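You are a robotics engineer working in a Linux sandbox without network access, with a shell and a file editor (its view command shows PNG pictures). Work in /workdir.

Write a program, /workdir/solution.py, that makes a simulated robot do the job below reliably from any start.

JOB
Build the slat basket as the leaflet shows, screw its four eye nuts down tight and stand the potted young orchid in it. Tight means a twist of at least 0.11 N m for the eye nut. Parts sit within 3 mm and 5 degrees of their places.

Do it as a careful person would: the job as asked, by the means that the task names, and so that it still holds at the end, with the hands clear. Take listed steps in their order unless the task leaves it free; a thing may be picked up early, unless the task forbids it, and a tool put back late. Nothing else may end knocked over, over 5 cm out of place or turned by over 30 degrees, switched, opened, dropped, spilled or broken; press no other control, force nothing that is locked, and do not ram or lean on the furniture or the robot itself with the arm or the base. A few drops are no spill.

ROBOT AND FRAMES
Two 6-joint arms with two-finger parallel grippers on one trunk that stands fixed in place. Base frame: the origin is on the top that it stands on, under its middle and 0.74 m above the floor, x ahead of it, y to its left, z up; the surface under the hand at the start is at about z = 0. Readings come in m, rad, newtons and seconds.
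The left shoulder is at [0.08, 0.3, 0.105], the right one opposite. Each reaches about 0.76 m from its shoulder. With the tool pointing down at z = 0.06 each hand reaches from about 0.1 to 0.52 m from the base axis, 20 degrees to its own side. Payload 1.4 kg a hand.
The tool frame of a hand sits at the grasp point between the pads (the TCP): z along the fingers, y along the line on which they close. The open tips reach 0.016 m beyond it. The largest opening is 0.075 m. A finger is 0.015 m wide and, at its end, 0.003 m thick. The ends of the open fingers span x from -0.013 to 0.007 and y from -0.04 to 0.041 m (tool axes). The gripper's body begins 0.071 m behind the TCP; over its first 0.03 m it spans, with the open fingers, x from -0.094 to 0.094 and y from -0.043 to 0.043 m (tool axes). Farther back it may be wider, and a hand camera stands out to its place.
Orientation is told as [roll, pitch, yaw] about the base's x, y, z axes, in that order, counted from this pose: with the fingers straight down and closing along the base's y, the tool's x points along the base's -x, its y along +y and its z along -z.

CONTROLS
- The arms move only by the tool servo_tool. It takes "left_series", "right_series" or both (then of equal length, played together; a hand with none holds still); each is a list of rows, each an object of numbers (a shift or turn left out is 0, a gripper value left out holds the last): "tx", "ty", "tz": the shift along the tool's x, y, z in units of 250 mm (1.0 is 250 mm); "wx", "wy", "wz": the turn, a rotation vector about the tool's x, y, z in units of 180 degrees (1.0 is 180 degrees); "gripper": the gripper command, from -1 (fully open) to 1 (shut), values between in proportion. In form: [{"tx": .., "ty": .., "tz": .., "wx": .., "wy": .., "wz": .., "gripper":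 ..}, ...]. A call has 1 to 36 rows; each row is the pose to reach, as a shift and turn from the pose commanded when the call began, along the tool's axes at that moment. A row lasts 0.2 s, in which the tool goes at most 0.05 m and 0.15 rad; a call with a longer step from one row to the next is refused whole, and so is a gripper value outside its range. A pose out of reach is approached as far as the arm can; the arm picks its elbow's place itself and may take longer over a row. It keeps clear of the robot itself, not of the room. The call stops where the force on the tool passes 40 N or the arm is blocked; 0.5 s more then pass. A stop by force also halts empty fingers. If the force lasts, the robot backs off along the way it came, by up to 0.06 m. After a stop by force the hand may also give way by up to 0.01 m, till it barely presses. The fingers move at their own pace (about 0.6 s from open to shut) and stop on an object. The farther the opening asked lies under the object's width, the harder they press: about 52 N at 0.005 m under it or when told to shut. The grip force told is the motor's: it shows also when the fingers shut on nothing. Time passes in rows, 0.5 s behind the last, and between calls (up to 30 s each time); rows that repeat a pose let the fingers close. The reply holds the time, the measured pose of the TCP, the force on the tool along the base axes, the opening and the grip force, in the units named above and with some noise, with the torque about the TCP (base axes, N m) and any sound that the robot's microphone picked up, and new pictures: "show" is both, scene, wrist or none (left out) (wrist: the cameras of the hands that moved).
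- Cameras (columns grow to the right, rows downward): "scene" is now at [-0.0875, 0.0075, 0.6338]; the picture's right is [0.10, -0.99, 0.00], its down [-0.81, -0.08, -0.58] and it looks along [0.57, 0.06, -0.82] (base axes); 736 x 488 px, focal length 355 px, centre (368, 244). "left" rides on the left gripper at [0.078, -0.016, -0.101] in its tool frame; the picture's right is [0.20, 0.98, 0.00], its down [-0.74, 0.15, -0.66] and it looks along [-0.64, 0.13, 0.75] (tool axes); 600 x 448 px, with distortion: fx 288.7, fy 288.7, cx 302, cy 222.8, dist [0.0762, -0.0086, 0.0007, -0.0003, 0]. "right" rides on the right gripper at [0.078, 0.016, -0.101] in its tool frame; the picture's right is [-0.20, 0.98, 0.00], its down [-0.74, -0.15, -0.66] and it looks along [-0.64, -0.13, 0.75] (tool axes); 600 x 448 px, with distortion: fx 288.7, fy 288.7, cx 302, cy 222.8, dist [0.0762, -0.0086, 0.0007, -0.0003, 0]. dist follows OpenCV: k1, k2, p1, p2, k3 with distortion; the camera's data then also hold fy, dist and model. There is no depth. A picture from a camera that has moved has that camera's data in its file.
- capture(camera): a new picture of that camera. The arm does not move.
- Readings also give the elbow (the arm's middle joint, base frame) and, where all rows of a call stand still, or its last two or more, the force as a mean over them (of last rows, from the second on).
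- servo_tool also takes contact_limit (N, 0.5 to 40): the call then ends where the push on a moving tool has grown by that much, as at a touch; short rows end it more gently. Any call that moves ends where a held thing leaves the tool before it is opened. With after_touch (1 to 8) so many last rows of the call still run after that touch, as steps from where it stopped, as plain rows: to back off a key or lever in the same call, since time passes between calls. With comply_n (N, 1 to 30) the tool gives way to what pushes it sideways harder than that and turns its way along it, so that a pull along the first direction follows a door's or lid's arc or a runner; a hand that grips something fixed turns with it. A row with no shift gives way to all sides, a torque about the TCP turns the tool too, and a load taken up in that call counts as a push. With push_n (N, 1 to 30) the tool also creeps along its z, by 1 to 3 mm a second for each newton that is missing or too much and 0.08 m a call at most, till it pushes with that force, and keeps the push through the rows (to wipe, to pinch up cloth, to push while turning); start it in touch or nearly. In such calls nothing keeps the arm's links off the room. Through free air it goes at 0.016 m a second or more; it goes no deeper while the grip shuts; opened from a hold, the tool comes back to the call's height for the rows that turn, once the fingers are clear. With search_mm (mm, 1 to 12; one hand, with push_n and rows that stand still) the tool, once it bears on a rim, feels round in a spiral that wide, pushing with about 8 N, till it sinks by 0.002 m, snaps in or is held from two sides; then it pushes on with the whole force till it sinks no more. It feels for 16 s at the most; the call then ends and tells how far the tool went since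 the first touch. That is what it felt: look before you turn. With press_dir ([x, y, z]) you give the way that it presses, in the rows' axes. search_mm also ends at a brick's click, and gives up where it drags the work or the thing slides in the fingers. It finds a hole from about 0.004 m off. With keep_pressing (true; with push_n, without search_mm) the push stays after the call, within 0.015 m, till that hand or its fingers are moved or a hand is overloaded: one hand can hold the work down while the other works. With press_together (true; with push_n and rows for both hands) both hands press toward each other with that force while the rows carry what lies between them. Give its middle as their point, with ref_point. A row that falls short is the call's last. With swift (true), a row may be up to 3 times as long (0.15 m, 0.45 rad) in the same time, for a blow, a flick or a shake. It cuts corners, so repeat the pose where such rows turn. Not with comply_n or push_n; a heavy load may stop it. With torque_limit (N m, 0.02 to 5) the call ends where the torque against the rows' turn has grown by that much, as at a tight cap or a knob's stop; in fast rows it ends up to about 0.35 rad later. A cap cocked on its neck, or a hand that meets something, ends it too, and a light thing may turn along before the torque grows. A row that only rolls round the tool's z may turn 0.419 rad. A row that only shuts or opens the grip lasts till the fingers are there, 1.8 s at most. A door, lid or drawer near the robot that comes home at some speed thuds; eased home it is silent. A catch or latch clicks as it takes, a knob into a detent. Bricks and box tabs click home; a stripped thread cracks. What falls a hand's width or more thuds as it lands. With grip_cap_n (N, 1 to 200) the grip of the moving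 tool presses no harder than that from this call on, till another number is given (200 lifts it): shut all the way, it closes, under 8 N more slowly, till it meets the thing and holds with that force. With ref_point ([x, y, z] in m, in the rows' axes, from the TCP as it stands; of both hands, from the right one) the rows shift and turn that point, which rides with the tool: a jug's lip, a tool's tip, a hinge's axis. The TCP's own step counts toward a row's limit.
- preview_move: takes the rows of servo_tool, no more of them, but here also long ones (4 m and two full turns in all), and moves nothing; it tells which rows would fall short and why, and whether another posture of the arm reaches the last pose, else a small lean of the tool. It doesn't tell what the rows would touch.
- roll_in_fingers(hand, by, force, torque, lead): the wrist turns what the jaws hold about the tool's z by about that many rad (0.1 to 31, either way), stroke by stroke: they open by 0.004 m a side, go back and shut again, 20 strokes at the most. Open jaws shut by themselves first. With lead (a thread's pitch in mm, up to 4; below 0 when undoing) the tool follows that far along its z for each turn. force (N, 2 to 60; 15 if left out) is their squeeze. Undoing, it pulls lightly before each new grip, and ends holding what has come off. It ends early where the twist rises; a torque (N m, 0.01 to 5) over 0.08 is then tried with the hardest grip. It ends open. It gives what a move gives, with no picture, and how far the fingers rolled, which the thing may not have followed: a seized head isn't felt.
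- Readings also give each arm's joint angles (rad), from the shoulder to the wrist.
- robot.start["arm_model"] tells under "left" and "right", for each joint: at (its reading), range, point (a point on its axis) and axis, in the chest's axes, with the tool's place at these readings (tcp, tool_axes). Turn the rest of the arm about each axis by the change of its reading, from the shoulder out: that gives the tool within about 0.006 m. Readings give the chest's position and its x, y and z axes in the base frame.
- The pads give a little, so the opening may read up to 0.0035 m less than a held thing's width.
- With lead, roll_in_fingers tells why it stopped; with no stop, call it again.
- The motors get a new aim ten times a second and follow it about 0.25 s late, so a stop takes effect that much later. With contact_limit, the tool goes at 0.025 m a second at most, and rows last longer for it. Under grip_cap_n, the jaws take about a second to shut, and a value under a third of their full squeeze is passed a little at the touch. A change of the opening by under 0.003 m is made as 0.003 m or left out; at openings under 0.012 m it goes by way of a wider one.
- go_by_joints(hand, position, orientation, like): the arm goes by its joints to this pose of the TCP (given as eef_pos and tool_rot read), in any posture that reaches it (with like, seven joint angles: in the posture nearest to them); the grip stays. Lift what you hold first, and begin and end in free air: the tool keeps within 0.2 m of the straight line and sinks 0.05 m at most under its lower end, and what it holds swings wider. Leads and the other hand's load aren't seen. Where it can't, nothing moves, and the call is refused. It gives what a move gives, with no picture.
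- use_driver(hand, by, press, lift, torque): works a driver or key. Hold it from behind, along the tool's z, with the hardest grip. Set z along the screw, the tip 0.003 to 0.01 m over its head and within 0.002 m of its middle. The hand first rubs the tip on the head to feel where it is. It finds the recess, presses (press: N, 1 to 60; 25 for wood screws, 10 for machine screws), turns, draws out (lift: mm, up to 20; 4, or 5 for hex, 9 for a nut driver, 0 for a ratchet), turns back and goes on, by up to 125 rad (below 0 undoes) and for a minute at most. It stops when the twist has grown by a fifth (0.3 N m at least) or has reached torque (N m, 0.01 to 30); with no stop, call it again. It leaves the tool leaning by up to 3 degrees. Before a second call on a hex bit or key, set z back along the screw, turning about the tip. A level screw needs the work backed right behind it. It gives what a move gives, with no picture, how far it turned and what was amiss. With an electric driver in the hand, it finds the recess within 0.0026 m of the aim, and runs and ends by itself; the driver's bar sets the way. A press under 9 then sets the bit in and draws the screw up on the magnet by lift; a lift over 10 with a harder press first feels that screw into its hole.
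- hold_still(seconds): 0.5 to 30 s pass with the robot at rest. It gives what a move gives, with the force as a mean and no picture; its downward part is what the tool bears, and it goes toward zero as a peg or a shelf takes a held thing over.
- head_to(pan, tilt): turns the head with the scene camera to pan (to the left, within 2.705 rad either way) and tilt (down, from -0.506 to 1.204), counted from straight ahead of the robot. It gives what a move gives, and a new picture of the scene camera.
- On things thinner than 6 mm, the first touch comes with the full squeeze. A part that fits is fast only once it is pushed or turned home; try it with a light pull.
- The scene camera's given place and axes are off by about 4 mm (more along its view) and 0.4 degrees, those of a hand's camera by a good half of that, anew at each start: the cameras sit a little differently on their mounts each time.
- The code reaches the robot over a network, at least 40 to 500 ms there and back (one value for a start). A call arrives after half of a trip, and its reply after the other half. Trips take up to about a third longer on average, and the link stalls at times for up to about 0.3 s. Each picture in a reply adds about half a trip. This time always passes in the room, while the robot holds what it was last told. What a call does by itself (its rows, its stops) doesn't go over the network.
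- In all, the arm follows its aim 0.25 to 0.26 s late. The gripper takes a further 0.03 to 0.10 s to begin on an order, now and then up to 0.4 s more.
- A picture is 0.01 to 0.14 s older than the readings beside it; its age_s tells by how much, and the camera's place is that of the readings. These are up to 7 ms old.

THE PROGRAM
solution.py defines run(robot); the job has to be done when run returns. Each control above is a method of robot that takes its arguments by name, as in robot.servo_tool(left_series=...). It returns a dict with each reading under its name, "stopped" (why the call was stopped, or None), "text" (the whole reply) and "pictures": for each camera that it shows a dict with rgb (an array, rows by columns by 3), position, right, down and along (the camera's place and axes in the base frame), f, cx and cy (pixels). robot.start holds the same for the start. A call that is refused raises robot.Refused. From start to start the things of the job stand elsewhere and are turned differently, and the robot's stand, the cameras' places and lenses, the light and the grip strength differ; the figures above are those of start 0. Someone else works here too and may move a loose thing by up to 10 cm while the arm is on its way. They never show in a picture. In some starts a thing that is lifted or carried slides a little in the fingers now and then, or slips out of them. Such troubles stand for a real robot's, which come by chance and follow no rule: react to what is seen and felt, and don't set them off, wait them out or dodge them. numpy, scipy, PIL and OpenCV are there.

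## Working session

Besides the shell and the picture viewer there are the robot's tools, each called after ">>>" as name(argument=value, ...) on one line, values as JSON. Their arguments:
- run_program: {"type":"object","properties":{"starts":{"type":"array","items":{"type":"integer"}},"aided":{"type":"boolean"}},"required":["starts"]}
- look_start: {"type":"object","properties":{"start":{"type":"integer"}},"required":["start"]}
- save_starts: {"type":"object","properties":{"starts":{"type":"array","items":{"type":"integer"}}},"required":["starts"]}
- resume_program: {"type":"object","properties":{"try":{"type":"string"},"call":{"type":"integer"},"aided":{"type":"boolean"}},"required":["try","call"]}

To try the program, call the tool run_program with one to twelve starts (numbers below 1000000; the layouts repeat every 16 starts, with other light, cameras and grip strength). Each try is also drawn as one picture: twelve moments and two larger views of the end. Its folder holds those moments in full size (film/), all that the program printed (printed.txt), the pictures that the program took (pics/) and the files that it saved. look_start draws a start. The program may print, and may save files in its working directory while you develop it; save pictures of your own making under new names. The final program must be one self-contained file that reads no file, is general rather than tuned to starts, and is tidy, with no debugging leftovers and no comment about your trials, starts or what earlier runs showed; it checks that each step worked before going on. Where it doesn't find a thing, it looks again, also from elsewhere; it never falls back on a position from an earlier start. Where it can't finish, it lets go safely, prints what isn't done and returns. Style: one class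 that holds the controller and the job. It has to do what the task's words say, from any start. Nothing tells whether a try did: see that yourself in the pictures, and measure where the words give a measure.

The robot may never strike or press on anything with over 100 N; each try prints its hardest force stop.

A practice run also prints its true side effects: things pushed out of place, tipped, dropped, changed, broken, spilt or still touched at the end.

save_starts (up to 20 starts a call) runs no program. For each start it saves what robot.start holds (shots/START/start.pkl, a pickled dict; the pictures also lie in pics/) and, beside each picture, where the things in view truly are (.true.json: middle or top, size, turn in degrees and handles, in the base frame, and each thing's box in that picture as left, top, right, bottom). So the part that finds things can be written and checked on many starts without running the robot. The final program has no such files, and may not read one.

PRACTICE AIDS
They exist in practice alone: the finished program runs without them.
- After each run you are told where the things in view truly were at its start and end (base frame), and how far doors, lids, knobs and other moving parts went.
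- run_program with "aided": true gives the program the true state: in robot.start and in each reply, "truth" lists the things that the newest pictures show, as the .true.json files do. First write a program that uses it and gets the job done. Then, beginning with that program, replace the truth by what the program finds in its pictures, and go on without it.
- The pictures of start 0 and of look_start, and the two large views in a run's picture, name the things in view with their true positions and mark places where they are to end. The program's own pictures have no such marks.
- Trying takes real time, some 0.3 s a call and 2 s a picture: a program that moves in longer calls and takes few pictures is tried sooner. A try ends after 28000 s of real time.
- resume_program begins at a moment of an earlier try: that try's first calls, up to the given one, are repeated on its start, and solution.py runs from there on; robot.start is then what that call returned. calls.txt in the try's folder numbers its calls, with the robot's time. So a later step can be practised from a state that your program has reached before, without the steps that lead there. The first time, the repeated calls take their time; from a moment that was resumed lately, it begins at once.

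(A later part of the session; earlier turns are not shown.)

```bash
cd /workdir; cat src/m_arm.py src/n_world.py
```

```text
class BasketBuilder:
    """Controls both arms and does the job."""

    def __init__(self, robot):
        self.robot = robot
        self.reply = robot.start
        self.arms = {hand: arm_geometry(robot.start, hand) for hand in HANDS}
        for hand, arm in self.arms.items():
            arm.shift, arm.errors, arm.doubt = np.zeros(3), np.zeros(len(ERROR_SIZES)), np.diag(ERROR_SIZES ** 2)
            arm.aim = self.read_pose(hand)
            arm.mount = inv(arm.aim) @ picture_pose(robot.start['pictures'][hand])
            arm.sightings, arm.stands, arm.shunned, arm.calibrated = [], [], [], False
            arm.load, arm.parked, arm.rests = None, False, 1
        self.basket = SimpleNamespace(form=FLOOR, shape=FLOOR.shape, pose=None, seats=[], nuts=[], loose=False)
        self.parts, self.dismissed, self.unused, self.idle = [], [], dict(COUNTS), 0
        self.fixtures, self.chosen_site, self.sited = np.zeros(GRID.shape[:2], np.float32), None, False

    @property
    def site(self):
        """Where the basket is built."""
        return self.basket.pose if self.sited else self.chosen_site

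    # ------------------------------------------------------------ readings and calibration

    def call(self, control, **arguments):
        self.reply = {**self.reply, 'pictures': {}, **getattr(self.robot, control)(**arguments)}
        return self.reply

    def read_pose(self, hand):
        rotation = Rotation.from_euler('xyz', self.reply[hand + '_tool_rot']).as_matrix() @ DOWN
        return frame(rotation, self.reply[hand + '_eef_pos'] + self.arms[hand].shift)

    def angles(self, hand):
        arm = self.arms[hand]
        return true_angles(arm, inverse(arm, self.read_pose(hand))[0], arm.errors)

    def tool(self, hand):
        """Where the tool is, as far as the calibration tells."""
        return forward(self.arms[hand], self.angles(hand))[0]

    def opening(self, hand):
        return self.reply[hand + '_grip_width']

    def motor_angles(self, hand, angles):
        """What the motors have to read for the joints to be at these angles."""
        arm = self.arms[hand]
        read = np.array(angles, float)
        for _ in range(3):
            read = read + angles - true_angles(arm, read, arm.errors)
        return read

    def look(self, hand):
        """The hand camera's view, from the last reply if that holds one."""
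        if hand not in self.reply.get('pictures', {}):
            self.call('capture', camera=hand)
        arm, picture = self.arms[hand], self.reply['pictures'][hand]
        read = inverse(arm, frame(EYE, arm.shift) @ picture_pose(picture) @ inv(arm.mount))[0]
        view = make_view(picture, camera_pose(arm, read, arm.errors))
        view.hand, view.read = hand, read
        view.tool = forward(arm, true_angles(arm, read, arm.errors))[0]
        for side in (-1, 1):
            finger = (FINGER + [0, self.opening(hand) / 2 + 0.001, 0]) * [1, side, 1]
            cover(view, place(view.tool, finger), 3)
        cover(view, place(view.tool, RAIL), 5)
        return view

    def seen_doubt(self, view, pose, doubt):
        """Covariance of where a thing of known pose appears, owing to the arm's play and to this
        doubt about its errors."""
        arm = self.arms[view.hand]
        relative = inv(view.pose) @ pose
        slopes = np.array([offset(pose, camera_pose(arm, view.read, arm.errors + 1e-4 * one) @ relative)
                           for one in np.eye(len(ERROR_SIZES))]).T / 1e-4
        play = slopes[:, :6] * PLAY
        return slopes @ doubt @ slopes.T + play @ play.T + spread(0.001, 0.001, 0.0002, 0.0002)

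    def learn_errors(self, view, fit):
        """Take in a sighting of the basket; solve anew for the arm's errors and for where the basket
        stood in each round of sightings."""
        arm, count = self.arms[view.hand], len(ERROR_SIZES)
        noise = self.seen_doubt(view, fit.pose, 0 * arm.doubt) + inv(fit.information + inv(spread(0.1, 0.1, 0.1, 0.1)))
        arm.sightings.append((view.read, inv(view.pose) @ fit.pose, np.linalg.cholesky(inv(noise)).T, len(arm.stands) - 1))
        read, seen, weight, which = (np.array(column) for column in zip(*arm.sightings))
        guesses = np.r_[0 * ERROR_SIZES, np.ravel(arm.stands)]
        sizes = np.r_[ERROR_SIZES, [0.008, 0.008, 0.02] * len(arm.stands)]

        def misfit(scaled):
            values = guesses + sizes * scaled
            poses = camera_pose(arm, read, values[:count]) @ seen
            due = values[count:].reshape(-1, 3)[which]
            steps = np.c_[rotvec(poses[:, :3, :3] @ about(2, -due[:, 2])), poses[:, :3, 3] - due * [1, 1, 0]]
            steps = np.einsum('nij,nj->ni', weight, steps)
            return np.r_[(steps / (1 + (steps ** 2).sum(1, keepdims=True) / 30) ** 0.25).ravel(), scaled]

        result = least_squares(misfit, np.r_[arm.errors / ERROR_SIZES, np.zeros(len(sizes) - count)], max_nfev=25)
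        values = guesses + sizes * result.x
        arm.errors, arm.limits = values[:count], arm.ranges + values[:6, None]
        arm.doubt = (inv(result.jac.T @ result.jac) * np.outer(sizes, sizes))[:count, :count]
        self.basket.pose = flat(*values[-3:])

    # ------------------------------------------------------------ moving

    def servo(self, hand, poses, opening=None, after=0, look=False, free=False, **options):
        """Play these poses (as the motors read them), one a row, and change the opening after so many.
        In free air the place where the tool comes to rest tells its aim. True if nothing stopped it."""
        arm = self.arms[hand]
        for begin in range(0, len(poses), 36):
            part, rows = poses[begin:begin + 36], []
            for number, step in enumerate(inv(arm.aim) @ np.array(part), begin):
                values = np.r_[step[:3, 3] / 0.25, rotvec(step[:3, :3]) / np.pi].round(7)
                rows.append(dict(zip(('tx', 'ty', 'tz', 'wx', 'wy', 'wz'), values.tolist())))
                if opening is not None and number >= after:
                    rows[-1]['gripper'] = float(np.clip(1 - 2 * opening / WIDEST, -1, 1))
            show = 'wrist' if look and begin + 36 >= len(poses) else 'none'
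            reply = self.call('servo_tool', **{hand + '_series': rows}, show=show, **options)
            if reply['stopped'] or 'out of reach' in reply['text']:
                arm.aim, arm.rests = self.read_pose(hand), 0
                return False
            arm.aim = part[-1]
        if free:
            arm.rests += 1
            arm.aim = nudge(arm.aim, offset(arm.aim, self.read_pose(hand)) / min(arm.rests, 12))
        return True

    def set_opening(self, hand, opening, **options):
        self.servo(hand, [self.arms[hand].aim] * 3, opening, **options)

    def rows_along(self, hand, angles, pace, start):
        """Rows from a pose (as read) through these joint angles, spaced by the pace (1 is the fastest)."""
        arm = self.arms[hand]
        read = np.vstack([inverse(arm, start)[0], self.motor_angles(hand, angles)])
        fine = np.vstack([np.linspace(a, b, 20, endpoint=False) for a, b in zip(read, read[1:])] + [read[-1:]])
        poses = forward(arm, fine)[0]
        turns = norm(rotvec(poses[1:, :3, :3] @ np.swapaxes(poses[:-1, :3, :3], 1, 2)), axis=1)
        effort = np.maximum(norm(np.diff(poses[:, :3, 3], axis=0), axis=1) / 0.045, turns / 0.135)
        effort = np.r_[0, np.cumsum(effort / np.repeat(np.broadcast_to(pace, len(angles)), 20) + 1e-9)]
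        marks = np.linspace(0, effort[-1], int(effort[-1]) + 2)[1:]
        return list(forward(arm, np.array([np.interp(marks, effort, joint) for joint in fine.T]).T)[0])

    def line(self, hand, goal):
        """Joint angles along the straight way to a pose."""
        start = self.tool(hand)
        step = offset(start, goal)
        count = 1 + int(max(norm(step[:3]) / 0.1, norm(step[3:]) / 0.01))
        angles, margins = inverse(self.arms[hand], nudge(start, np.arange(1, count + 1)[:, None] / count * step))
        if margins.min() < -0.03:
            raise Setback('a pose is out of reach')
        return angles

    def move(self, hand, goal, pace=0.4, **options):
        """Go straight to a pose in free air and come to rest there."""
        rows = self.rows_along(hand, self.line(hand, goal), pace, self.arms[hand].aim)
        self.arrive(hand, rows + rows[-1:], **options)

    def arrive(self, hand, rows, **options):
        arrived = self.servo(hand, rows, free=True, **options)
        self.check_load(hand)
        if not arrived:
            self.arms[hand].shunned.append(rows[-1])
            raise Setback('the arm was stopped on its way')

    def glide(self, hand, goal, pace, **options):
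        """Go straight to a pose, keeping the tool's present lag behind its aim. True if nothing stopped it."""
        start = self.read_pose(hand)
        lag = offset(start, self.arms[hand].aim)
        rows = self.rows_along(hand, self.line(hand, goal), pace, start)
        return self.servo(hand, [nudge(row, lag) for row in rows], **options)

    def settle(self, hand, goal, within, tries):
        """Take out what is left of the way to a pose."""
        for _ in range(tries):
            miss = offset(self.tool(hand), goal)
            if norm(miss[3:5]) < within and abs(miss[5]) < 2 * within and norm(miss[:3]) < 0.01:
                return
            self.glide(hand, goal, 0.3)

    def lower(self, hand, goal, beyond, pace, limit, **options):
        """Go down to a pose and a little beyond it, till something is touched. How far above the pose that is."""
        gap = np.inf
        for _ in range(4):
            untouched = self.glide(hand, raised(goal, -beyond), pace, contact_limit=limit, **options)
            before, gap = gap, self.tool(hand)[2, 3] - goal[2, 3]
            if untouched or gap < 0.0015 or before - gap < 0.001:
                break
        return gap

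    def press(self, hand, goal):
        """Go down to a pose, or bear lightly on what is met before it, and take a picture."""
        gap = self.lower(hand, goal, 0, 0.07, 5)
        self.servo(hand, [raised(self.arms[hand].aim, -0.0016 * (gap > 0.002))], look=True)

    def check_load(self, hand):
        """Make sure that the load is in the fingers; if not, open them before they catch hold of it anyhow."""
        load = self.arms[hand].load
        if load and not -0.004 < self.opening(hand) - load.form.width < 0.004:
            self.arms[hand].load = None
            self.set_opening(hand, load.form.opening)
            raise Setback(f'the {load.form.kind} is not in the fingers')
    # ------------------------------------------------------------ finding things

    def things(self, but=None):
        """The basket and the loose parts, as far as they stand on the table."""
        loads = [but, *(arm.load for arm in self.arms.values())]
        return [thing for thing in (self.basket, *self.parts)
                if thing.pose is not None and all(thing is not load for load in loads)]

    def forget(self, thing):
        self.parts = [part for part in self.parts if part is not thing]

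    def dismiss(self, thing):
        """Forget a part, and be less ready to see one like it in that place."""
        self.forget(thing)
        self.dismissed.append(thing)

    def leniency(self):
        """By how much a merit may fall short, now that the job has not got on for some steps."""
        return 0.04 * min(self.idle, 6)

    def missing(self, kind):
        return max(self.unused[kind] - sum(part.form.kind == kind for part in self.parts), 0)

    def hide_robot(self, view):
        """Mark what the head's column and the arms hide from a camera."""
        cover(view, np.vstack([end + 0.04 * BALL for end in np.array([(0, 0, 0), (-0.1, 0, 0.35)])]), 2)
        for hand, arm in self.arms.items():
            cover(view, np.vstack([arm.foot + z * UP + 0.048 * BALL for z in (0, 0.095)]), 2)
            if not view.hand:
                tool, joints = forward(arm, self.angles(hand))
                for ends in zip(joints, joints[1:]):
                    cover(view, np.vstack([end + 0.045 * BALL for end in ends]), 2)
                cover(view, place(tool, np.vstack([PALM, FINGER_EDGES])), 2)

    def within_reach(self):
        nearest = np.min([norm(GRID - arm.base, axis=2) for arm in self.arms.values()], axis=0)
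        return (nearest < 0.68) & (GRID[..., 0] > -0.1)

    def find_basket(self, view):
        """Find the basket in this view, first at its last known place, and tell whether it is there."""
        basket = self.basket

        def guesses():
            if basket.pose is not None:
                yield [basket.pose]
            level = FLOOR_TOP + LAYER * len(basket.seats) / 4
            for foot in sightings(view, FLOOR.patch, ANY, level, self.within_reach(), 5):
                yield [foot @ flat(0, 0, quarter * np.pi / 2) for quarter in range(4 if basket.seats else 2)]

        def worth(fit):
            return merit(fit) - (0.04 * norm(offset(basket.pose, fit.pose)[:3]) if basket.seats else 0)

        for poses in guesses():
            fits = [locate(view, basket.shape, pose, spread(0.01, 0.08, 0.008, 0.001)) for pose in poses]
            best = max(filter(None, fits), key=worth, default=None)
            if best and merit(best) > LIKELY - self.leniency():
                basket.pose = grounded(best.pose)
                return True
        return False

    def find_parts(self, view):
        """Add the loose parts that this view shows to those already known."""
        def worth(part):
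            doubts = sum(other.form.kind == part.form.kind and apart(other.pose, part.pose) < 0.04 for other in self.dismissed)
            return part.merit - 0.2 * min(doubts, 2)

        hide(view, self.things())
        for kind, forms in FORMS.items():
            if self.missing(kind):
                form = forms[0]
                feet = sightings(view, form.patch, form.colour, form.level, self.within_reach(), self.missing(kind) + 4)
                for part in sorted(filter(None, (identify(view, forms, foot) for foot in feet)), key=worth, reverse=True):
                    points = place(part.pose, np.vstack(part.shape.pieces))
                    shown = in_sight(view, 0.7 * points + 0.3 * points.mean(0)).mean() > 0.4
                    alone = all(apart(part.pose, thing.pose) > 0.015 for thing in self.things())
                    if shown and alone and self.missing(kind) and worth(part) > SURE - self.leniency():
                        self.parts.append(part)
                        hide(view, [part])

    def scene_view(self, pan, tilt):
        picture = self.call('head_to', pan=pan, tilt=tilt)['pictures']['scene']
        view = make_view(picture, picture_pose(picture))
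        self.hide_robot(view)
        return view

    def share_in_view(self, view, part):
        others = [(other.shape, other.pose) for other in self.things(but=part)]
        return in_sight(view, place(part.pose, np.vstack(part.shape.pieces)), others).mean()

    def may_be_there(self, view, part):
        """Whether a known part is hidden from this view, or seen in its place."""
        if self.share_in_view(view, part) < 0.7:
            return True
        found = identify(view, [part.form], grounded(part.pose @ inv(part.form.rest)))
        return bool(found) and found.merit > LIKELY and apart(found.pose, part.pose) < 0.02

    def survey(self):
        """Find the basket, the loose parts and whatever else stands on the table."""
        for hand in HANDS:
            self.park(hand)
        view = self.scene_view(0.0, 1.0)
        if not (self.find_basket(view) or any(self.find_basket(self.scene_view(*head)) for head in ((0.3, 0.85), (-0.3, 1.15)))):
            raise Setback('the basket is not to be seen')
        self.parts = [part for part in self.parts if self.may_be_there(view, part)]
        self.find_parts(view)
        self.fixtures = fixtures(view)
        if any(map(self.missing, COUNTS)):
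            self.search(view)
            hide(view, self.parts)
            self.fixtures = fixtures(view)

    def lookouts(self, hand, spots):
        """Tool poses in free air all round an arm, and for each which of these spots its camera sees from there."""
        arm, field = self.arms[hand], self.field()
        swing, reach, roll, height, tilt, lean = np.random.default_rng(self.idle).uniform(
            (-1.5, 0.14, -np.pi, 0.13, -0.4, -0.3), (1.5, 0.5, np.pi, 0.2, 0.5, 0.3), (1500, 6)).T
        poses = flat(*arm.base[:2], swing) @ flat(reach, 0, roll, height) @ frame(about(1, -tilt) @ about(0, lean) @ DOWN)
        poses = poses[self.rate(hand, poses, WIDEST, field) < 1][:200]
        cameras = poses @ arm.mount
        x, y, depth = np.moveaxis(place(inv(cameras), spots), -1, 0)
        framed = (abs(x) < 0.7 * depth) & (abs(y + 0.25 * depth) < 0.3 * depth) & (depth < 0.35)
        return poses, framed & ~screened(spots, cameras[:, None, :3, 3], field[0] * (field[0] > 0.06))

    def search(self, scene):
        """Look for the missing parts with the hands' cameras, each time where most can be seen of what
        was hidden from the scene's view, or had a part's colour in it."""
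        green, warm = from_above(scene, scene.colours[[GREEN, ANY]], 0.005, 0)
        bare = self.field([])
        vacant = (self.field()[0] == bare[0]) & (bare[2] < 0.1)
        central = np.where(GRID[..., 0] > 0.08, 1, 0.2) / (1 + (norm(GRID - (0.3, 0, 0), axis=2) / 0.42) ** 10)
        doubts = (vacant * central * (1 - green + 4 * warm))[::4, ::4]
        spots, doubts = GRID[::4, ::4][doubts > 0.03], doubts[doubts > 0.03]
        lookouts = {hand: self.lookouts(hand, spots) for hand in HANDS}
        for _ in range(6 + self.idle):
            gains = {hand: seen @ doubts * (0.6 if self.arms[hand].parked else 1) for hand, (_, seen) in lookouts.items()}
            hand = max(HANDS, key=lambda each: gains[each].max(initial=0))
            pose, seen = (column[gains[hand].argmax()] for column in lookouts[hand])
            doubts[seen] *= 0.2
            self.calibrate(hand)
            self.travel(hand, pose, WIDEST, look=True)
            view = self.look(hand)
            self.hide_robot(view)
            self.find_parts(view)
            if not any(map(self.missing, COUNTS)):
                return

    def beside(self, pose, but):
        """Shapes and poses of the tall things near a pose."""
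        return [(thing.shape, thing.pose) for thing in self.things(but)
                if thing.form.kind in ('floor', 'orchid') and apart(thing.pose, pose) < 0.2]

    def sight(self, view, thing, side, yaw, turns=(0,)):
        """The fit of a thing in a hand's view, within these errors of its known pose (or of that pose
        turned by one of these angles); or None. Away from the basket the arm is less sure of the table's height."""
        arm, others = self.arms[view.hand], self.beside(thing.pose, thing)
        if arm.load:
            others.append((arm.load.shape, view.tool @ arm.load.held))

        def best_fit(tilt, height):
            doubt = self.seen_doubt(view, thing.pose, arm.doubt) + spread(tilt, yaw, side, height)
            fits = [locate(view, thing.shape, thing.pose @ flat(0, 0, angle), doubt, others) for angle in turns]
            return max((fit for fit in fits if fit and merit(fit) > LIKELY), key=merit, default=None)

        fit = best_fit(0.003, 0.001)
        if thing is self.basket or fit and fit.edges > 0.85:
            return fit
        other = best_fit(0.015, 0.006)
        return other if other and (not fit or merit(other) > merit(fit) + 0.04) else fit

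    def sight_load(self, view):
        """Find out how the load sits in the fingers."""
        self.check_load(view.hand)
        load = self.arms[view.hand].load
        axes = np.kron(np.eye(2), view.tool[:3, :3])
        doubt = axes @ np.diag(np.square(load.play)) @ axes.T
        for start, widen in ((load.taken, 1), (load.held, 1 if load.form.kind == 'nut' else 16)):
            fit = locate(view, load.shape, view.tool @ start, widen * doubt, self.beside(view.tool, load))
            if fit:
                load.held = inv(view.tool) @ fit.pose
                return True
        return False

    def calibrate(self, hand):
        """Learn an arm's errors by looking at the basket from postures as unlike as can be. The arm's
        foot is then taken to stand so that it sees the basket where the other cameras do."""
        arm, basket = self.arms[hand], self.basket
        if arm.calibrated:
            return
        bearing = np.arctan2(*(basket.pose[:2, 3] - arm.base[:2])[::-1])
        yaw, tilt, lean, back, height = np.array(list(itertools.product(
            bearing + np.arange(-3, 4) * 0.45, (0, 0.3, 0.6), (-0.35, 0, 0.35), (-0.02, 0.06, 0.14, 0.22), (0.145, 0.18)))).T
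        poses = flat(*basket.pose[:2, 3], yaw) @ frame(about(1, -tilt) @ about(0, lean) @ DOWN, np.c_[-back, 0 * back, height])
        middles = place(inv(poses @ arm.mount), basket.pose[None, :3, 3] + FLOOR_TOP * UP)[:, 0]
        costs = self.rate(hand, poses, WIDEST, self.field()) + 8 * norm(middles, axis=1)
        costs[(abs(middles[:, :2]) > middles[:, 2:] * [0.5, 0.45]).any(1)] = np.inf
        angles, unlike = inverse(arm, poses)[0], np.full(len(poses), 1.5)
        first, wanted, seen = basket.pose, 3 if len(arm.sightings) > 3 else 5, 0
        for _ in range(wanted + 2):
            best = (costs - 2 * unlike).argmin()
            if seen == wanted or costs[best] > 12:
                break
            unlike, costs[best] = np.minimum(unlike, norm((angles - angles[best]) * [2, 2, 2, 2, 2, 1], axis=1)), np.inf
            self.travel(hand, poses[best], WIDEST, look=True)
            view = self.look(hand)
            turns = (0,) if seen or basket.seats else (0, np.pi / 2)  # from afar, the way its boards run hardly shows
            fit = self.sight(view, basket, 0.003 if seen else 0.008, 0.02, turns)
            if fit and not seen:
                arm.stands.append([*first[:2, 3], yaw_of(fit.pose) + wrap(yaw_of(first) - yaw_of(fit.pose), np.pi / 2)])
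            if fit:
                self.learn_errors(view, fit)
                seen += 1
        if seen < 3:
            raise Setback('the basket is not where it was seen')
        shift = first[:3, 3] - basket.pose[:3, 3]
        arm.base, arm.shift, arm.calibrated = arm.base + shift, arm.shift + shift, True
        arm.aim, basket.pose = frame(EYE, shift) @ arm.aim, frame(EYE, shift) @ basket.pose
```

```bash
cd /workdir; cat src/o_plan.py
```

```text
    # ------------------------------------------------------------ finding room

    def field(self, things=None, table=0.0, extra=()):
        """Height maps of the fixtures, the robot's feet and these things, grown by each of the margins."""
        heights = np.maximum(self.fixtures, np.float32(table))
        for x, top in ((0, 0.12), (-0.03, 0.22), (-0.06, 0.6)):  # the head's column leans back
            stamp(heights, 0.055 * BALL + (x, 0, top))
        for arm in self.arms.values():
            stamp(heights, arm.foot + 0.055 * BALL + 0.1 * UP)
            stamp(heights, arm.foot + np.sign(BALL) * [0.035, 0.1, 0.003])
        things = self.things() if things is None else things
        for shape, pose in [*((thing.shape, thing.pose) for thing in things), *extra]:
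            for piece in shape.pieces:
                stamp(heights, place(pose, piece))
        return [cv2.dilate(heights + np.float32(margin) * (heights > 0), disc(margin)) for margin in MARGINS]

    def crowding(self, hand, angles, opening, field, load=None):
        """The cost of how near hand, arm and load come to other things in these postures."""
        tool, joints = forward(self.arms[hand], angles)
        carried = [PALM] + [(FINGER_EDGES + [0, opening / 2, 0]) * [1, side, 1] for side in (-1, 1)]
        if load:
            carried.append(place(load.held, np.vstack(load.shape.pieces)))
        links = (joints[:, 1:, None] + 0.045 * BALL[8:]).reshape(len(angles), 18, 3)
        return closeness(np.concatenate([place(tool, np.vstack(carried)), links], axis=1), field)

    def rate(self, hand, poses, opening=0.0, field=None, spare=0.0):
        """The cost of tool poses: for being near the arm's limits, the other arm's foot or a pose that has
        failed, for folding, stretching or swinging the arm far, and for being crowded. It is infinite out
        of reach, or within the angle that the joints are to have to spare."""
        arm = self.arms[hand]
        angles, margins = inverse(arm, poses)
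        reached = margins > spare + max(0.05 - 0.01 * self.idle, 0.005)
        own, other = (apart(poses, frame(EYE, arm.foot * [1, side, 1])) for side in (1, -1))
        excess = np.stack([angles[..., 2] - 2.35, abs(angles[..., 0]) - 1.6, own - 0.45, 0.17 - other], axis=-1)
        costs = np.where(reached, 0.08 / np.maximum(margins, 0.05) + np.maximum(excess, 0) @ [15, 5, 10, 250], np.inf)
        for failed in arm.shunned:
            costs += 4 * (norm((poses - failed) * [1, 1, 1, 6], axis=(-2, -1)) < 0.45)
        if field is not None:
            costs[reached] += self.crowding(hand, angles[reached], opening, field)
        return costs

    def ladder(self, hand, pose):
        """Heights and joint angles of steps up from a pose, with the tool leaned outward and drawn in or
        out no more than its reach demands."""
        arm = self.arms[hand]
        outward = unit((pose[:3, 3] - arm.base) * [1, 1, 0])
        lean, draw = (values.ravel() for values in np.meshgrid(np.arange(0, 1, 0.04), np.arange(-0.15, 0.3, 0.01)))
        heights, rungs = [pose[2, 3]], [inverse(arm, pose)[0]]
        for lift in np.arange(0.02, 0.3 - pose[2, 3], 0.02):
            steps = np.c_[np.outer(lean, np.cross(outward, UP)), lift * UP - np.outer(draw, outward)]
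            angles, margins = inverse(arm, nudge(pose, steps))
            costs = np.where(margins > 0.03, lean + 6 * abs(draw), np.inf)
            if np.isfinite(costs.min()):
                heights.append(pose[2, 3] + lift)
                rungs.append(angles[costs.argmin()])
        return np.array(heights), np.array(rungs)

    def travel(self, hand, goal, opening=None, look=False):
        """Go to a pose, or with None to the parking posture, as low as whatever stands in between allows."""
        arm, field, ways = self.arms[hand], self.field(table=0.001), []

        def crowding(angles):
            return self.crowding(hand, angles, max(self.opening(hand), opening or 0), field, arm.load)

        if goal is not None:
            self.park(HANDS[hand == HANDS[0]])
        ladders = self.ladder(hand, self.tool(hand)), (np.ones(1), PARKED[None]) if goal is None else self.ladder(hand, goal)
        for height in np.arange(0.04, 0.32, 0.02):
            up, down = (rungs[:np.searchsorted(heights, height) + 1] for heights, rungs in ladders)
            across = crowding(np.linspace(up[-1], down[-1], 40))
            leaving, nearing = ((costs - np.minimum.accumulate(costs)).max() for costs in map(crowding, (up, down)))
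            ways.append((across.max() + 4 * across.mean() + leaving + nearing + 2 * height, leaving, up[1:], down[::-1]))
        cost, leaving, up, down = min(ways, key=lambda way: way[0])
        if goal is not None and cost - leaving > BLOCKED and self.idle < PATIENCE / 2:
            arm.shunned.append(goal)
            raise Setback('there is no free way to a pose')
        rows = self.rows_along(hand, np.vstack([up, down]), np.r_[[0.7] * len(up), 1, [0.7] * (len(down) - 1)], arm.aim)
        arm.parked = False
        self.arrive(hand, rows + rows[-1:] * look, opening=opening, after=len(rows) // 2, look=look)
        arm.parked = goal is None

    def park(self, hand):
        if not self.arms[hand].parked:
            self.travel(hand, None)

    # ------------------------------------------------------------ choosing

    def ways(self, kind):
        """The places that a thing of this kind can take next, and for each the poses that it has to pass."""
        if kind == 'floor':
            return [None, None], np.array([self.site @ flat(0, 0, flip, [0, 0.03]) for flip in (0, np.pi)])
        places, poses = zip(*ways_in(kind, self.basket.seats, self.basket.nuts))
        return places, self.site @ np.array(poses)

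    def way_costs(self, hand, holds, poses, opening, field):
        """The cost of each way for each hold."""
        return self.rate(hand, poses @ inv(holds)[:, None, None], opening, field).mean(2)

    def picking_costs(self, hand, form, poses, field):
        """By pose and grip: the cost of getting the hand round a thing, and of not seeing it from above it."""
        tools = poses[:, None] @ form.grips
        hovers = raised(tools, form.hovers[0])
        middles, eyes = place(poses, [form.middle]), (hovers @ self.arms[hand].mount)[..., :3, 3]
        unseen = 6 * screened(middles, eyes, field[0]) + 3 * screened(middles, eyes, field[1] - 0.007)
        return form.costs + self.rate(hand, tools, form.opening, field) + self.rate(hand, hovers) / 2 + unseen

    def grip_costs(self, form, poses, field):
        """By hand, pose and grip: the cost of picking a thing up there, and of getting it to its place from that hold."""
        costs, beside = [], self.field([part for part in self.parts if part.form is not form])
        for hand in HANDS:
            after = np.where(form.fit, 0.0, DETOUR)
            if form.becomes:
                after += DETOUR
            else:
                way = self.way_costs(hand, form.holds[form.fit], self.ways(form.kind)[1], form.width + 0.012, beside)
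                after[form.fit] = np.minimum(way.min(1), DETOUR)
            costs.append(after + 0.3 * self.arms[hand].parked + self.picking_costs(hand, form, poses, field))
        return np.array(costs)

    def choose_grip(self, things):
        """The hand, thing and grip that cost least. If all are hemmed in, a neighbour of theirs is chosen."""
        neighbours = [part for part in self.parts if 0 < min(apart(part.pose, thing.pose) for thing in things) < 0.16]
        for group in (things, neighbours):
            costs = np.array([self.best_grip(thing) for thing in group]).reshape(-1, 3)
            if costs[:, 0].min(initial=np.inf) < BLOCKED:
                best = costs[:, 0].argmin()
                return HANDS[int(costs[best, 1])], group[best], int(costs[best, 2])
        for thing in things:
            self.dismiss(thing)
        raise Setback(f'there is no way to grip the {things[0].form.kind}')

    def best_grip(self, thing):
        costs = self.grip_costs(thing.form, thing.pose[None], self.field(self.things(but=thing)))[:, 0]
        return costs.min(), *np.unravel_index(costs.argmin(), costs.shape)

    def choose_way(self, hand, kind):
        """The place that the load is to take and its pose there (in the site's frame); None if it
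        isn't of this kind, or if the hand can't get it there from this hold."""
        load = self.arms[hand].load
        if load.form.kind != kind or load.form.becomes or not load.form.fit[load.grip]:
            return None
        places, poses = self.ways(load.form.kind)
        costs = self.way_costs(hand, load.held[None], poses, load.form.width + 0.012, self.field(self.parts))[0]
        return (places[costs.argmin()], inv(self.site) @ poses[costs.argmin(), 0]) if costs.min() < 2 * DETOUR else None

    def choose_spot(self, hand):
        """A clear spot for the load from which it is easy to go on: the form it will rest in, its
        foot, and its pose as it is let go."""
        load, rng = self.arms[hand].load, np.random.default_rng(0)
        tipped = load.form.becomes and load.form.fit[load.grip]
        form, releases = (load.form.becomes, load.form.release) if tipped else (load.form, load.form.rest[None])
        field = self.field(extra=[(BUILT, self.site)])
        feet = flat(*rng.uniform((0.05, -0.55, 0), (0.55, 0.55, 2 * np.pi), (4000, 3)).T)
        costs = 2 * closeness(place(feet @ form.rest, np.vstack(form.shape.pieces)), field)
        costs += np.where(apart(feet, load.pose) < 0.12, 3, apart(feet, self.tool(hand)))
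        costs += 12 * (apart(feet, self.site) < 1.1 * form.berth)
        costs += 2.5 * (apart(np.linspace(self.tool(hand), feet, 8)[2:], self.site).min(0) < 0.1)  # not across the basket
        feet, costs = feet[costs < 12], costs[costs < 12]
        tools = raised(feet[:, None] @ releases @ inv(load.held), 0.003)
        putting = self.rate(hand, tools, load.form.opening, field) + self.rate(hand, raised(tools, 0.03)) / 2
        costs += putting.min(1)
        few = np.argsort(costs + rng.uniform(0, 3, len(costs)))[:200]
        costs = costs[few] + self.grip_costs(form, feet[few] @ form.rest, field).min((0, 2))
        if not costs.min(initial=np.inf) < BLOCKED + DETOUR:
            raise Setback(f'there is no room for the {form.kind}')
        best = few[costs.argmin()]
        return form, feet[best], feet[best] @ releases[putting[best].argmin()]

    def in_the_way(self, site):
        """The parts that lie where the basket would stand, or where the hands need room, or that its walls
        would make hard to grip."""
        fields = self.field([], extra=[(BUILT, site)]), self.field([])

        def hindrance(part):
            form, points = part.form, place(inv(site) @ part.pose, np.vstack(part.shape.pieces))
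            walled, free = (min((self.picking_costs(hand, form, part.pose[None], field) + DETOUR * ~form.fit).min() for hand in HANDS)
                            for field in fields)
            under = (abs(points[:, :2]).max(1) < LENGTH / 2 + 0.022).any()
            return under or apart(part.pose, site) < form.berth or walled > free + DETOUR + 1

        return [part for part in self.parts if apart(part.pose, site) < 0.3 and hindrance(part)]

    def choose_site(self):
        """Where to build: there the arms reach all seats and rods well, and little has to be moved."""
        x, y, yaw = (values.ravel() for values in np.meshgrid(
            np.arange(0.2, 0.29, 0.015), np.arange(-0.12, 0.13, 0.03), np.arange(0, np.pi, np.pi / 12)))
        sites, field = np.concatenate([self.basket.pose[None], flat(x, y, yaw)]), self.field([])
        costs = np.r_[0, np.full(len(x), 3.0)] + closeness(place(sites, np.vstack(FLOOR.shape.pieces)), field)
        costs += sum(3 * (apart(sites, part.pose) < part.form.berth) + 1.5 * (apart(sites, part.pose) < 0.11) for part in self.parts)
        for kind, (form, *_) in reversed(FORMS.items()):
            ways, holds = ways_in(kind, [], []), form.holds[form.fit & (form.costs < 0.2)]
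            holds = holds[np.unique(holds[:, :3, 2].round(2), axis=0, return_index=True)[1]]
            for spot in {spot for spot, _ in ways}:
                poses = np.array([poses for where, poses in ways if where == spot][::1 + (len(ways) > 20)])
                tools = sites[:, None, None, None] @ (poses @ inv(holds)[:, None, None])
                each = np.array([self.rate(hand, tools, form.width, field, 0.05).mean(3).min((1, 2)) for hand in HANDS])
                costs += np.minimum(each.min(0), 20) + 0.25 * np.minimum(each.max(0), 3)
                sites, costs = sites[costs < costs.min() + 10], costs[costs < costs.min() + 10]
        return sites[min(np.argsort(costs)[:20], key=lambda best: costs[best] + len(self.in_the_way(sites[best])))]
```

```bash
cd /workdir; cat src/p_job.py
```

```text
    # ------------------------------------------------------------ picking up and putting down

    def take(self, hand, thing, grip):
        """Grip a thing and lift it a little. False if it doesn't lie as it was thought to."""
        form = thing.form
        hold, side, yaw = form.grips[grip], 0.009, 0.1
        self.travel(hand, raised(thing.pose @ hold, form.hovers[0]), form.opening, look=True)
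        for hover in form.hovers[1:] + form.hovers[-1:] * 3:
            view, expected = self.look(hand), thing.pose
            fit = self.sight(view, thing, side, yaw)
            if not fit:
                hidden = form.kind == 'nut' and self.share_in_view(view, thing) < 0.5
                if hidden and self.idle % 2:  # other grips have shown no more of it
                    break
                self.arms[hand].shunned.append(thing.pose @ hold)
                if not hidden:
                    self.find_again(view, thing)
                return False
            thing.pose, side, yaw = fit.pose, 0.002, 0.03
            if self.turned_over(view, thing) or apart(fit.pose, expected) > 0.03:
                return False
            miss = offset(self.tool(hand), raised(thing.pose @ hold, hover))
            if norm(miss[3:]) < 0.01 and norm(miss[:3]) < 0.15:
                break
            self.move(hand, raised(thing.pose @ hold, hover), look=True)
        self.grasp(hand, thing, grip)
        self.move(hand, raised(thing.pose @ hold, min(form.hovers[0], 0.035)), look=True)
        self.sight_load(self.look(hand))
        return True

    def grasp(self, hand, thing, grip):
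        """From just above a thing, grip it."""
        arm, form = self.arms[hand], thing.form
        goal = thing.pose @ form.grips[grip]
        self.move(hand, raised(goal, 0.013))
        self.settle(hand, raised(goal, 0.013), 0.0012, 2)
        gap = self.lower(hand, goal, 0.003, 0.05, 3) if form.touch else self.lower(hand, goal, 0, 0.12, 8)
        if gap > (0.006 if form.touch else 0.004):
            arm.shunned.append(goal)
            raise Setback(f'the fingers met something at the {form.kind}')
        self.set_opening(hand, 0, grip_cap_n=form.squeeze)
        if form.width < 0.009 < self.opening(hand):  # the fingers have caught a nut's collar
            self.set_opening(hand, form.opening)
            self.glide(hand, raised(self.tool(hand), 0.004), 0.12)
            self.set_opening(hand, 0)
            thing.pose = raised(thing.pose, 0.004)
        self.forget(thing)
        arm.load, thing.grip, lying = thing, grip, inv(self.tool(hand)) @ thing.pose
        thing.held = thing.taken = gripped(form, lying)
        thing.play = np.hypot(form.play, offset(thing.taken, lying) * [0.4, 0, 0.4, 0, 0, 0])  # it may square up only in part
        self.check_load(hand)

    def turned_over(self, view, thing):
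        """Whether a nut's outline or a slat's holes show that it rests in another form than was
        thought; it is then noted so."""
        kind, foot, form = thing.form.kind, grounded(thing.pose @ inv(thing.form.rest)), thing.form
        if kind == 'nut':
            found = identify(view, FORMS[kind], foot)
            if found.merit > SURE:
                form, foot = found.form, found.pose @ inv(found.form.rest)
        elif 'slat' in kind and holes_show(view, thing.pose) is not None:
            form = FORMS[kind][int(holes_show(view, thing.pose) < 0.35)]
        if form is thing.form:
            return False
        thing.form, thing.pose = form, foot @ form.rest
        return True

    def find_again(self, view, thing):
        """Look for a part, which isn't where it was expected, in the rest of the hand's view."""
        count = len(self.parts)
        if thing is not self.basket:
            self.forget(thing)
            self.hide_robot(view)
            self.find_parts(view)
        self.dismiss(thing)
        if thing is self.basket or len(self.parts) < count:
            raise Setback(f'the {thing.form.kind} is not where it was seen')

    def pick_up(self, choices):
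        """Take up the easiest of the things that a function lists, and tell with which hand."""
        for _ in range(6):
            if not choices():
                raise Setback('a part is not to be found')
            hand, thing, grip = self.choose_grip(choices())
            if not self.arms[hand].calibrated:
                self.calibrate(hand)
            elif self.take(hand, thing, grip):
                return hand
        raise Setback('a part could not be picked up')

    def lay(self, hand, pose):
        """Set the load down on the table in this pose and let it go."""
        load = self.arms[hand].load
        self.travel(hand, raised(pose @ inv(load.held), 0.03), look=True)
        self.sight_load(self.look(hand))
        goal = pose @ inv(load.held)
        self.move(hand, raised(goal, 0.017))
        if self.lower(hand, goal, 0.008, 0.05, 3) > 0.012 + 0.002 * self.idle:
            self.arms[hand].shunned.append(goal)
            raise Setback(f'something lies under the {load.form.kind}')
        self.let_go(hand, load.form.opening)

    def let_go(self, hand, opening):
        self.check_load(hand)
        self.set_opening(hand, opening)
        self.arms[hand].load = None

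    def put_down(self, hand):
        """Put the load where it is out of the way and easy to go on with."""
        part = self.arms[hand].load
        form, foot, release = self.choose_spot(hand)
        self.lay(hand, release)
        part.form, part.pose = form, foot @ form.rest
        if part is not self.basket:
            self.parts.append(part)

    # ------------------------------------------------------------ the steps of the job

    def set_up_floor(self):
        """Clear a site that both arms reach and stand the basket's floor on it."""
        basket = self.basket
        if self.site is None:
            self.chosen_site = self.choose_site()
        turned = abs(wrap(yaw_of(self.site) - yaw_of(basket.pose), np.pi))
        if self.in_the_way(self.site):
            self.put_down(self.pick_up(lambda: self.in_the_way(self.site)))
        elif apart(self.site, basket.pose) < 0.012 and turned < 0.15:
            self.sited = True
        else:
            hand = self.pick_up(lambda: [basket])
            way = self.choose_way(hand, 'floor')
            if not way:
                return self.put_down(hand)
            self.lay(hand, self.site @ way[1])
            basket.pose = self.site @ way[1]
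            for arm in self.arms.values():
                arm.calibrated = False
            self.calibrate(hand)

    def add(self, kind):
        """Bring a part into the basket, or a step nearer to that."""
        def choices():
            hindrances = self.in_the_way(self.site) if 'slat' in kind and self.idle < PATIENCE / 3 else []
            return hindrances or [part for part in self.parts if part.form.kind == kind]

        hand = self.pick_up(choices)
        way = self.choose_way(hand, kind)
        if not way:
            return self.put_down(hand)
        {'nut': self.mount_nut, 'orchid': self.stand_orchid}.get(kind, self.thread_slat)(hand, *way)

    def note(self, kind, count=1):
        """Note that the basket has gained a part, or lost one."""
        self.unused[kind] -= count
        self.basket.shape = basket_shape(self.basket.seats, self.basket.nuts)

    def sight_basket(self, view, doubt):
        """The basket's pose as a hand's view shows it, likely within this distance of its known one."""
        fit = self.sight(view, self.basket, doubt, 10 * doubt)
        if not fit or merit(fit) < LIKELY + 0.2:
            fit = max(filter(None, (fit, self.sight(view, self.basket, 0.015, 0.2))), key=merit, default=None)
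        if not fit:
            raise Setback('the basket is not where it was seen')
        self.basket.pose = grounded(fit.pose)
        return fit.pose

    def compare(self, hand, doubt=0.002):
        """Find the load and the basket in the hand's view. Tells the basket's pose as seen, and the load's in its frame."""
        view = self.look(hand)
        self.sight_load(view)
        basket = self.sight_basket(view, doubt)
        return basket, inv(basket) @ view.tool @ self.arms[hand].load.held

    def bring_over(self, hand, pose, within=0.002):
        """Carry the load to a pose in the basket's frame, and tell the basket's pose as seen from there."""
        load = self.arms[hand].load
        self.travel(hand, self.basket.pose @ raised(pose, 0.004) @ inv(load.held), look=True)
        for doubt in (0.006, 0.002, 0.002):
            basket, found = self.compare(hand, doubt)
            miss = offset(found, pose)
            if norm(miss[3:5]) < within and norm(miss[:3]) < 0.03:
                break
            self.move(hand, basket @ pose @ inv(load.held), look=True)
        return basket

    def onto_rods(self, hand, pose, holes, entered, tries):
        """Lower the load, which has holes in its underside, onto the rods' tips until they have entered
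        to under a height. Its pose (in the basket's frame) has these holes on the table. Each new try
        makes up for the misses so far and goes a little to another side. Tells the basket's pose, or
        None if they don't enter."""
        arm, bias = self.arms[hand], np.zeros(2)
        basket = self.bring_over(hand, raised(pose, ROD_TOP + 0.007))
        for attempt in range(tries):
            aside = bias + 0.0006 * np.sqrt(max(attempt - 1, 0)) * about(2, 2.4 * attempt)[:2, 0]
            goal = basket @ flat(*aside) @ pose @ inv(arm.load.held)
            self.settle(hand, raised(goal, ROD_TOP + 0.003), 0.0005, 3)
            self.press(hand, raised(goal, ROD_TOP - 0.009))
            basket, found = self.compare(hand)
            misses = place(found, holes) - place(pose, holes)
            if misses[:, 2].max() < entered and norm(misses[:, :2], axis=1).max() < 0.0025:
                return basket
            bias = np.clip((bias + aside - misses[:, :2].mean(0)) / 2, -0.002, 0.002)
            self.glide(hand, raised(self.tool(hand), ROD_TOP + 0.005 - misses[:, 2].min()), 0.2)
        return None

    def thread_slat(self, hand, seat, pose):
        """Slide the held slat down two rods into its seat."""
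        load, holes = self.arms[hand].load, np.array([(-SPAN, 0, -LAYER), (SPAN, 0, -LAYER)]) / 2
        basket = self.onto_rods(hand, raised(pose, LAYER / 2 - pose[2, 3]), holes, ROD_TOP - 0.004, 8)
        if basket is None:
            raise Setback('the slat does not go onto the rods')
        gap = self.lower(hand, basket @ pose @ inv(load.held), 0, 0.2, 10)
        if gap > 0.004:
            raise Setback('the slat sticks on the rods')
        self.let_go(hand, 0.03)
        self.basket.seats.append(seat)
        self.note(load.form.kind)

    def mount_nut(self, hand, rod, pose):
        """Set the held nut on a rod's tip and screw it down."""
        pose = grounded(pose)
        for _ in range(3):
            self.gauge(hand, flat(-0.018 * np.sign(pose[0, 3]), 0, 0, STACK_TOP) @ pose)
            if self.onto_rods(hand, pose, np.zeros((1, 3)), ROD_TOP - 0.001, 3) is not None:
                self.basket.nuts.append(rod)
                self.note('nut')
                return self.screw(hand, 0.0)
        raise Setback('the nut does not go onto its rod')

    def gauge(self, hand, pose):
        """Stand the held nut on a top slat. A picture tells only on which ray it lies; its height there tells where."""
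        arm, nut = self.arms[hand], self.arms[hand].load
        basket = self.bring_over(hand, raised(pose, 0.014), 0.004)
        self.press(hand, basket @ raised(pose, -0.008) @ inv(nut.held))
        basket, found = self.compare(hand)
        eye = place(found @ inv(nut.held), arm.mount[:3, 3])
        ray = found[:3, 3] - eye
        if abs(found[2, 3] - STACK_TOP) < 0.007:
            nut.held = nut.taken = nut.held @ inv(found) @ frame(found[:3, :3], eye + ray * (STACK_TOP - eye[2]) / ray[2])
        self.glide(hand, raised(self.tool(hand), 0.014), 0.2)

    def screw(self, hand, angle):
        """Turn the held nut, which is this far into a half turn, down until it is tight. While it turns
        the hand bears on it, slanting toward the basket's middle, or the basket would turn along."""
        arm, nut = self.arms[hand], self.arms[hand].load
        axis = self.tool(hand) @ nut.held
        axis = flat(*axis[:2, 3], yaw_of(axis) + angle, axis[2, 3])
        wanted = PUSH * (UP - 0.15 * unit((self.basket.pose - axis)[:3, 3] * [1, 1, 0]))
        sinks = np.array([-0.005 * UP, 0 * UP])  # of the aim: a fixed part, and one that turns with the hand
        arm.load, self.basket.loose, stops = None, True, 0

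        def sweep(end, step=1.0, sunk=False):
            angles = np.linspace(angle, end, 2 + int(abs(end - angle) / step))
            shifts = frame(EYE, sunk * (sinks[0] + about(2, -angles) @ sinks[1]))
            tools = shifts @ axis @ flat(0, 0, -angles) @ inv(nut.held)
            return list(forward(arm, self.motor_angles(hand, inverse(arm, tools)[0]))[0])

        def bear(end, step=1.0, **limit):
            """Turn on to an angle with the aim sunk, and learn from the force how to sink it. Tells the twist."""
            nonlocal angle
            rows = sweep(end, step, True)
            if self.servo(hand, [arm.aim] + rows + rows[-1:], 0, swift=True, **limit):
                angle, miss = end, np.clip((self.reply[hand + '_force'] - wanted) / STIFFNESS, -0.003, 0.003) / 2
                sinks[:] = np.clip(sinks + [miss, about(2, angle) @ miss], (-0.005, -0.005, -0.011), 0.005)
            else:
                angle += wrap(yaw_of(axis) - yaw_of(self.tool(hand) @ nut.held) - angle)
                sinks[:] *= 1 if self.twisted() else 0.7
            if abs(self.opening(hand) - nut.form.width) > 0.002:
                raise Setback('the fingers missed the eye of the nut')
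            return self.reply[hand + '_wrist_torque'][2]

        def lean():
            for _ in range(3):
                bear(angle)
                if norm(self.reply[hand + '_force'] - wanted) < 0.25 * PUSH:
                    return

        def wring():
            """Turn on in small steps. Tells the twist that is reached, as a mean of two readings."""
            lean()
            twists = [bear(angle + 0.11, 0.04)]
            while len(twists) < 2 or len(twists) < 4 and np.mean(twists[-2:]) < TIGHT:
                twists.append(bear(angle + 0.11, 0.04))
            return np.mean(sorted(twists)[-2:])

        for _ in range(24):
            lean()
            bear(np.pi, 0.25, torque_limit=SEATED)
            stops = stops + 1 if self.twisted() else 0
            tight = stops > 0 and wring() > SEATED / stops
            if tight or angle > np.pi - 0.3:
                self.servo(hand, sweep(angle) + ([] if tight else sweep(angle - np.pi, 0.42)), 0.038, after=1, swift=True)
                angle -= np.pi
            if tight:
                self.basket.loose = False
                return self.survey()  # the basket may have turned along
        raise Setback('the nut does not come tight')

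    def twisted(self):
        """Whether the last move was ended by its limit on the torque."""
        return 'torque' in (self.reply['stopped'] or '')

    def resume_nut(self):
        """Grip the last nut, which was let go before it was tight, and go on screwing it down."""
        basket, form = self.basket, FORMS['nut'][0]
        ways = np.array([poses for _, poses in ways_in('nut', [], set(range(4)) - {basket.nuts[-1]})])
        costs = [self.way_costs(hand, form.holds[:1], basket.pose @ ways, 0.038, self.field(self.parts))[0] for hand in HANDS]
        side, way = np.unravel_index(np.argmin(costs), np.shape(costs))
        hand, start = HANDS[side], raised(ways[way, 1], -0.005)
        self.calibrate(hand)
        self.travel(hand, raised(basket.pose @ start @ form.grips[0], 0.03), 0.038, look=True)
        view = self.look(hand)
        start = self.sight_basket(view, 0.006) @ start
        fits = [locate(view, form.shape, start @ flat(0, 0, -angle), spread(0.02, 0.15, 0.001, 0.002))
                for angle in np.arange(12) * np.pi / 12]
        fit = max(filter(None, fits), key=merit, default=None)
        if not fit or merit(fit) < (SURE + LIKELY) / 2:
            basket.nuts, basket.loose = basket.nuts[:-1], False
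            self.note('nut', -1)
            raise Setback('the nut has come off its rod')
        angle = (yaw_of(start) - yaw_of(fit.pose)) % np.pi
        pose = flat(*fit.pose[:2, 3], yaw_of(start) - angle, fit.pose[2, 3])
        self.grasp(hand, SimpleNamespace(form=form, shape=form.shape, pose=pose), 0)
        self.screw(hand, angle)

    def stand_orchid(self, hand, _, pose):
        """Lower the held pot onto the middle of the basket's floor. It counts as a loose part until it is seen there."""
        pot = self.arms[hand].load
        goal = self.bring_over(hand, raised(pose, 0.1)) @ pose @ inv(pot.held)
        pot.taken = pot.held
        for _ in range(5):
            self.move(hand, raised(goal, 0.008))
            self.settle(hand, raised(goal, 0.006), 0.0005, 3)
            if self.lower(hand, goal, 0.005, 0.04, 3) > 0.006:
                raise Setback('something lies under the orchid')
            view = self.look(hand)
            self.sight_load(view)
            basket = self.sight(view, self.basket, 0.002, 0.02)
            if not basket or apart(basket.pose, view.tool @ pot.held) < 0.001:
                break
            goal = flat(*0.8 * (basket.pose - view.tool @ pot.held)[:2, 3]) @ goal
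        self.let_go(hand, 0.068)
        pot.pose = raised(grounded(self.tool(hand) @ pot.held), FLOOR_TOP)
        self.parts.append(pot)
        for height in (0.03, 0.06, 0.09):
            self.move(hand, raised(goal, height), look=True)
            view = self.look(hand)
            basket = self.sight(view, self.basket, 0.002, 0.02)
            fit = basket and locate(view, pot.shape, basket.pose @ pose, spread(0.004, 0.001, 0.003, 0.0005),
                                    [(self.basket.shape, basket.pose)])
            if fit and apart(basket.pose, fit.pose) < 0.0018 + 0.0003 * self.idle:
                return self.note('orchid')

    # ------------------------------------------------------------ the whole job

    def next_step(self):
        """What has to be done next, as a method with its arguments."""
        if not self.sited:
            return self.set_up_floor,
        if self.basket.loose:
            return self.resume_nut,
        if len(self.basket.seats) < 8:
            return self.add, layer_kind(len(self.basket.seats) // 2)
        return self.add, 'nut' if self.unused['nut'] else 'orchid'

    def empty_hands(self):
        for hand, arm in self.arms.items():
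            if arm.load:
                self.put_down(hand)
            elif self.opening(hand) < FLOOR.opening:
                self.set_opening(hand, FLOOR.opening)

    def finish(self):
        """Let go of everything and take the arms out of the way."""
        self.empty_hands()
        for hand in HANDS:
            self.park(hand)

    def attempt(self, action, *arguments):
        """Do something, and tell whether it went well."""
        try:
            action(*arguments)
        except (Setback, self.robot.Refused, ValueError, cv2.error) as trouble:
            print(f'Setback: {trouble}.')
            return False
        return True

    def undone(self):
        """What is left to do, in words."""
        return [f'{count} x {kind} to put in' for kind, count in self.unused.items() if count] + [
            'a nut to screw tight'] * self.basket.loose

    def build(self):
        """Take step after step, and look round anew after each setback."""
        well = False
        while self.undone() and self.idle < PATIENCE:
            before = self.sited, self.undone()
            well = (well or self.attempt(self.empty_hands) and self.attempt(self.survey)) and self.attempt(*self.next_step())
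            self.idle = self.idle + 1 if before == (self.sited, self.undone()) else 0
        if not any(self.attempt(self.finish) for _ in range(3)):
            for hand in HANDS:
                self.attempt(self.set_opening, hand, WIDEST)
        print(f"Not done: {', '.join(self.undone())}." if self.undone() else 'The basket is built and the orchid stands in it.')


def run(robot):
    BasketBuilder(robot).build()
```

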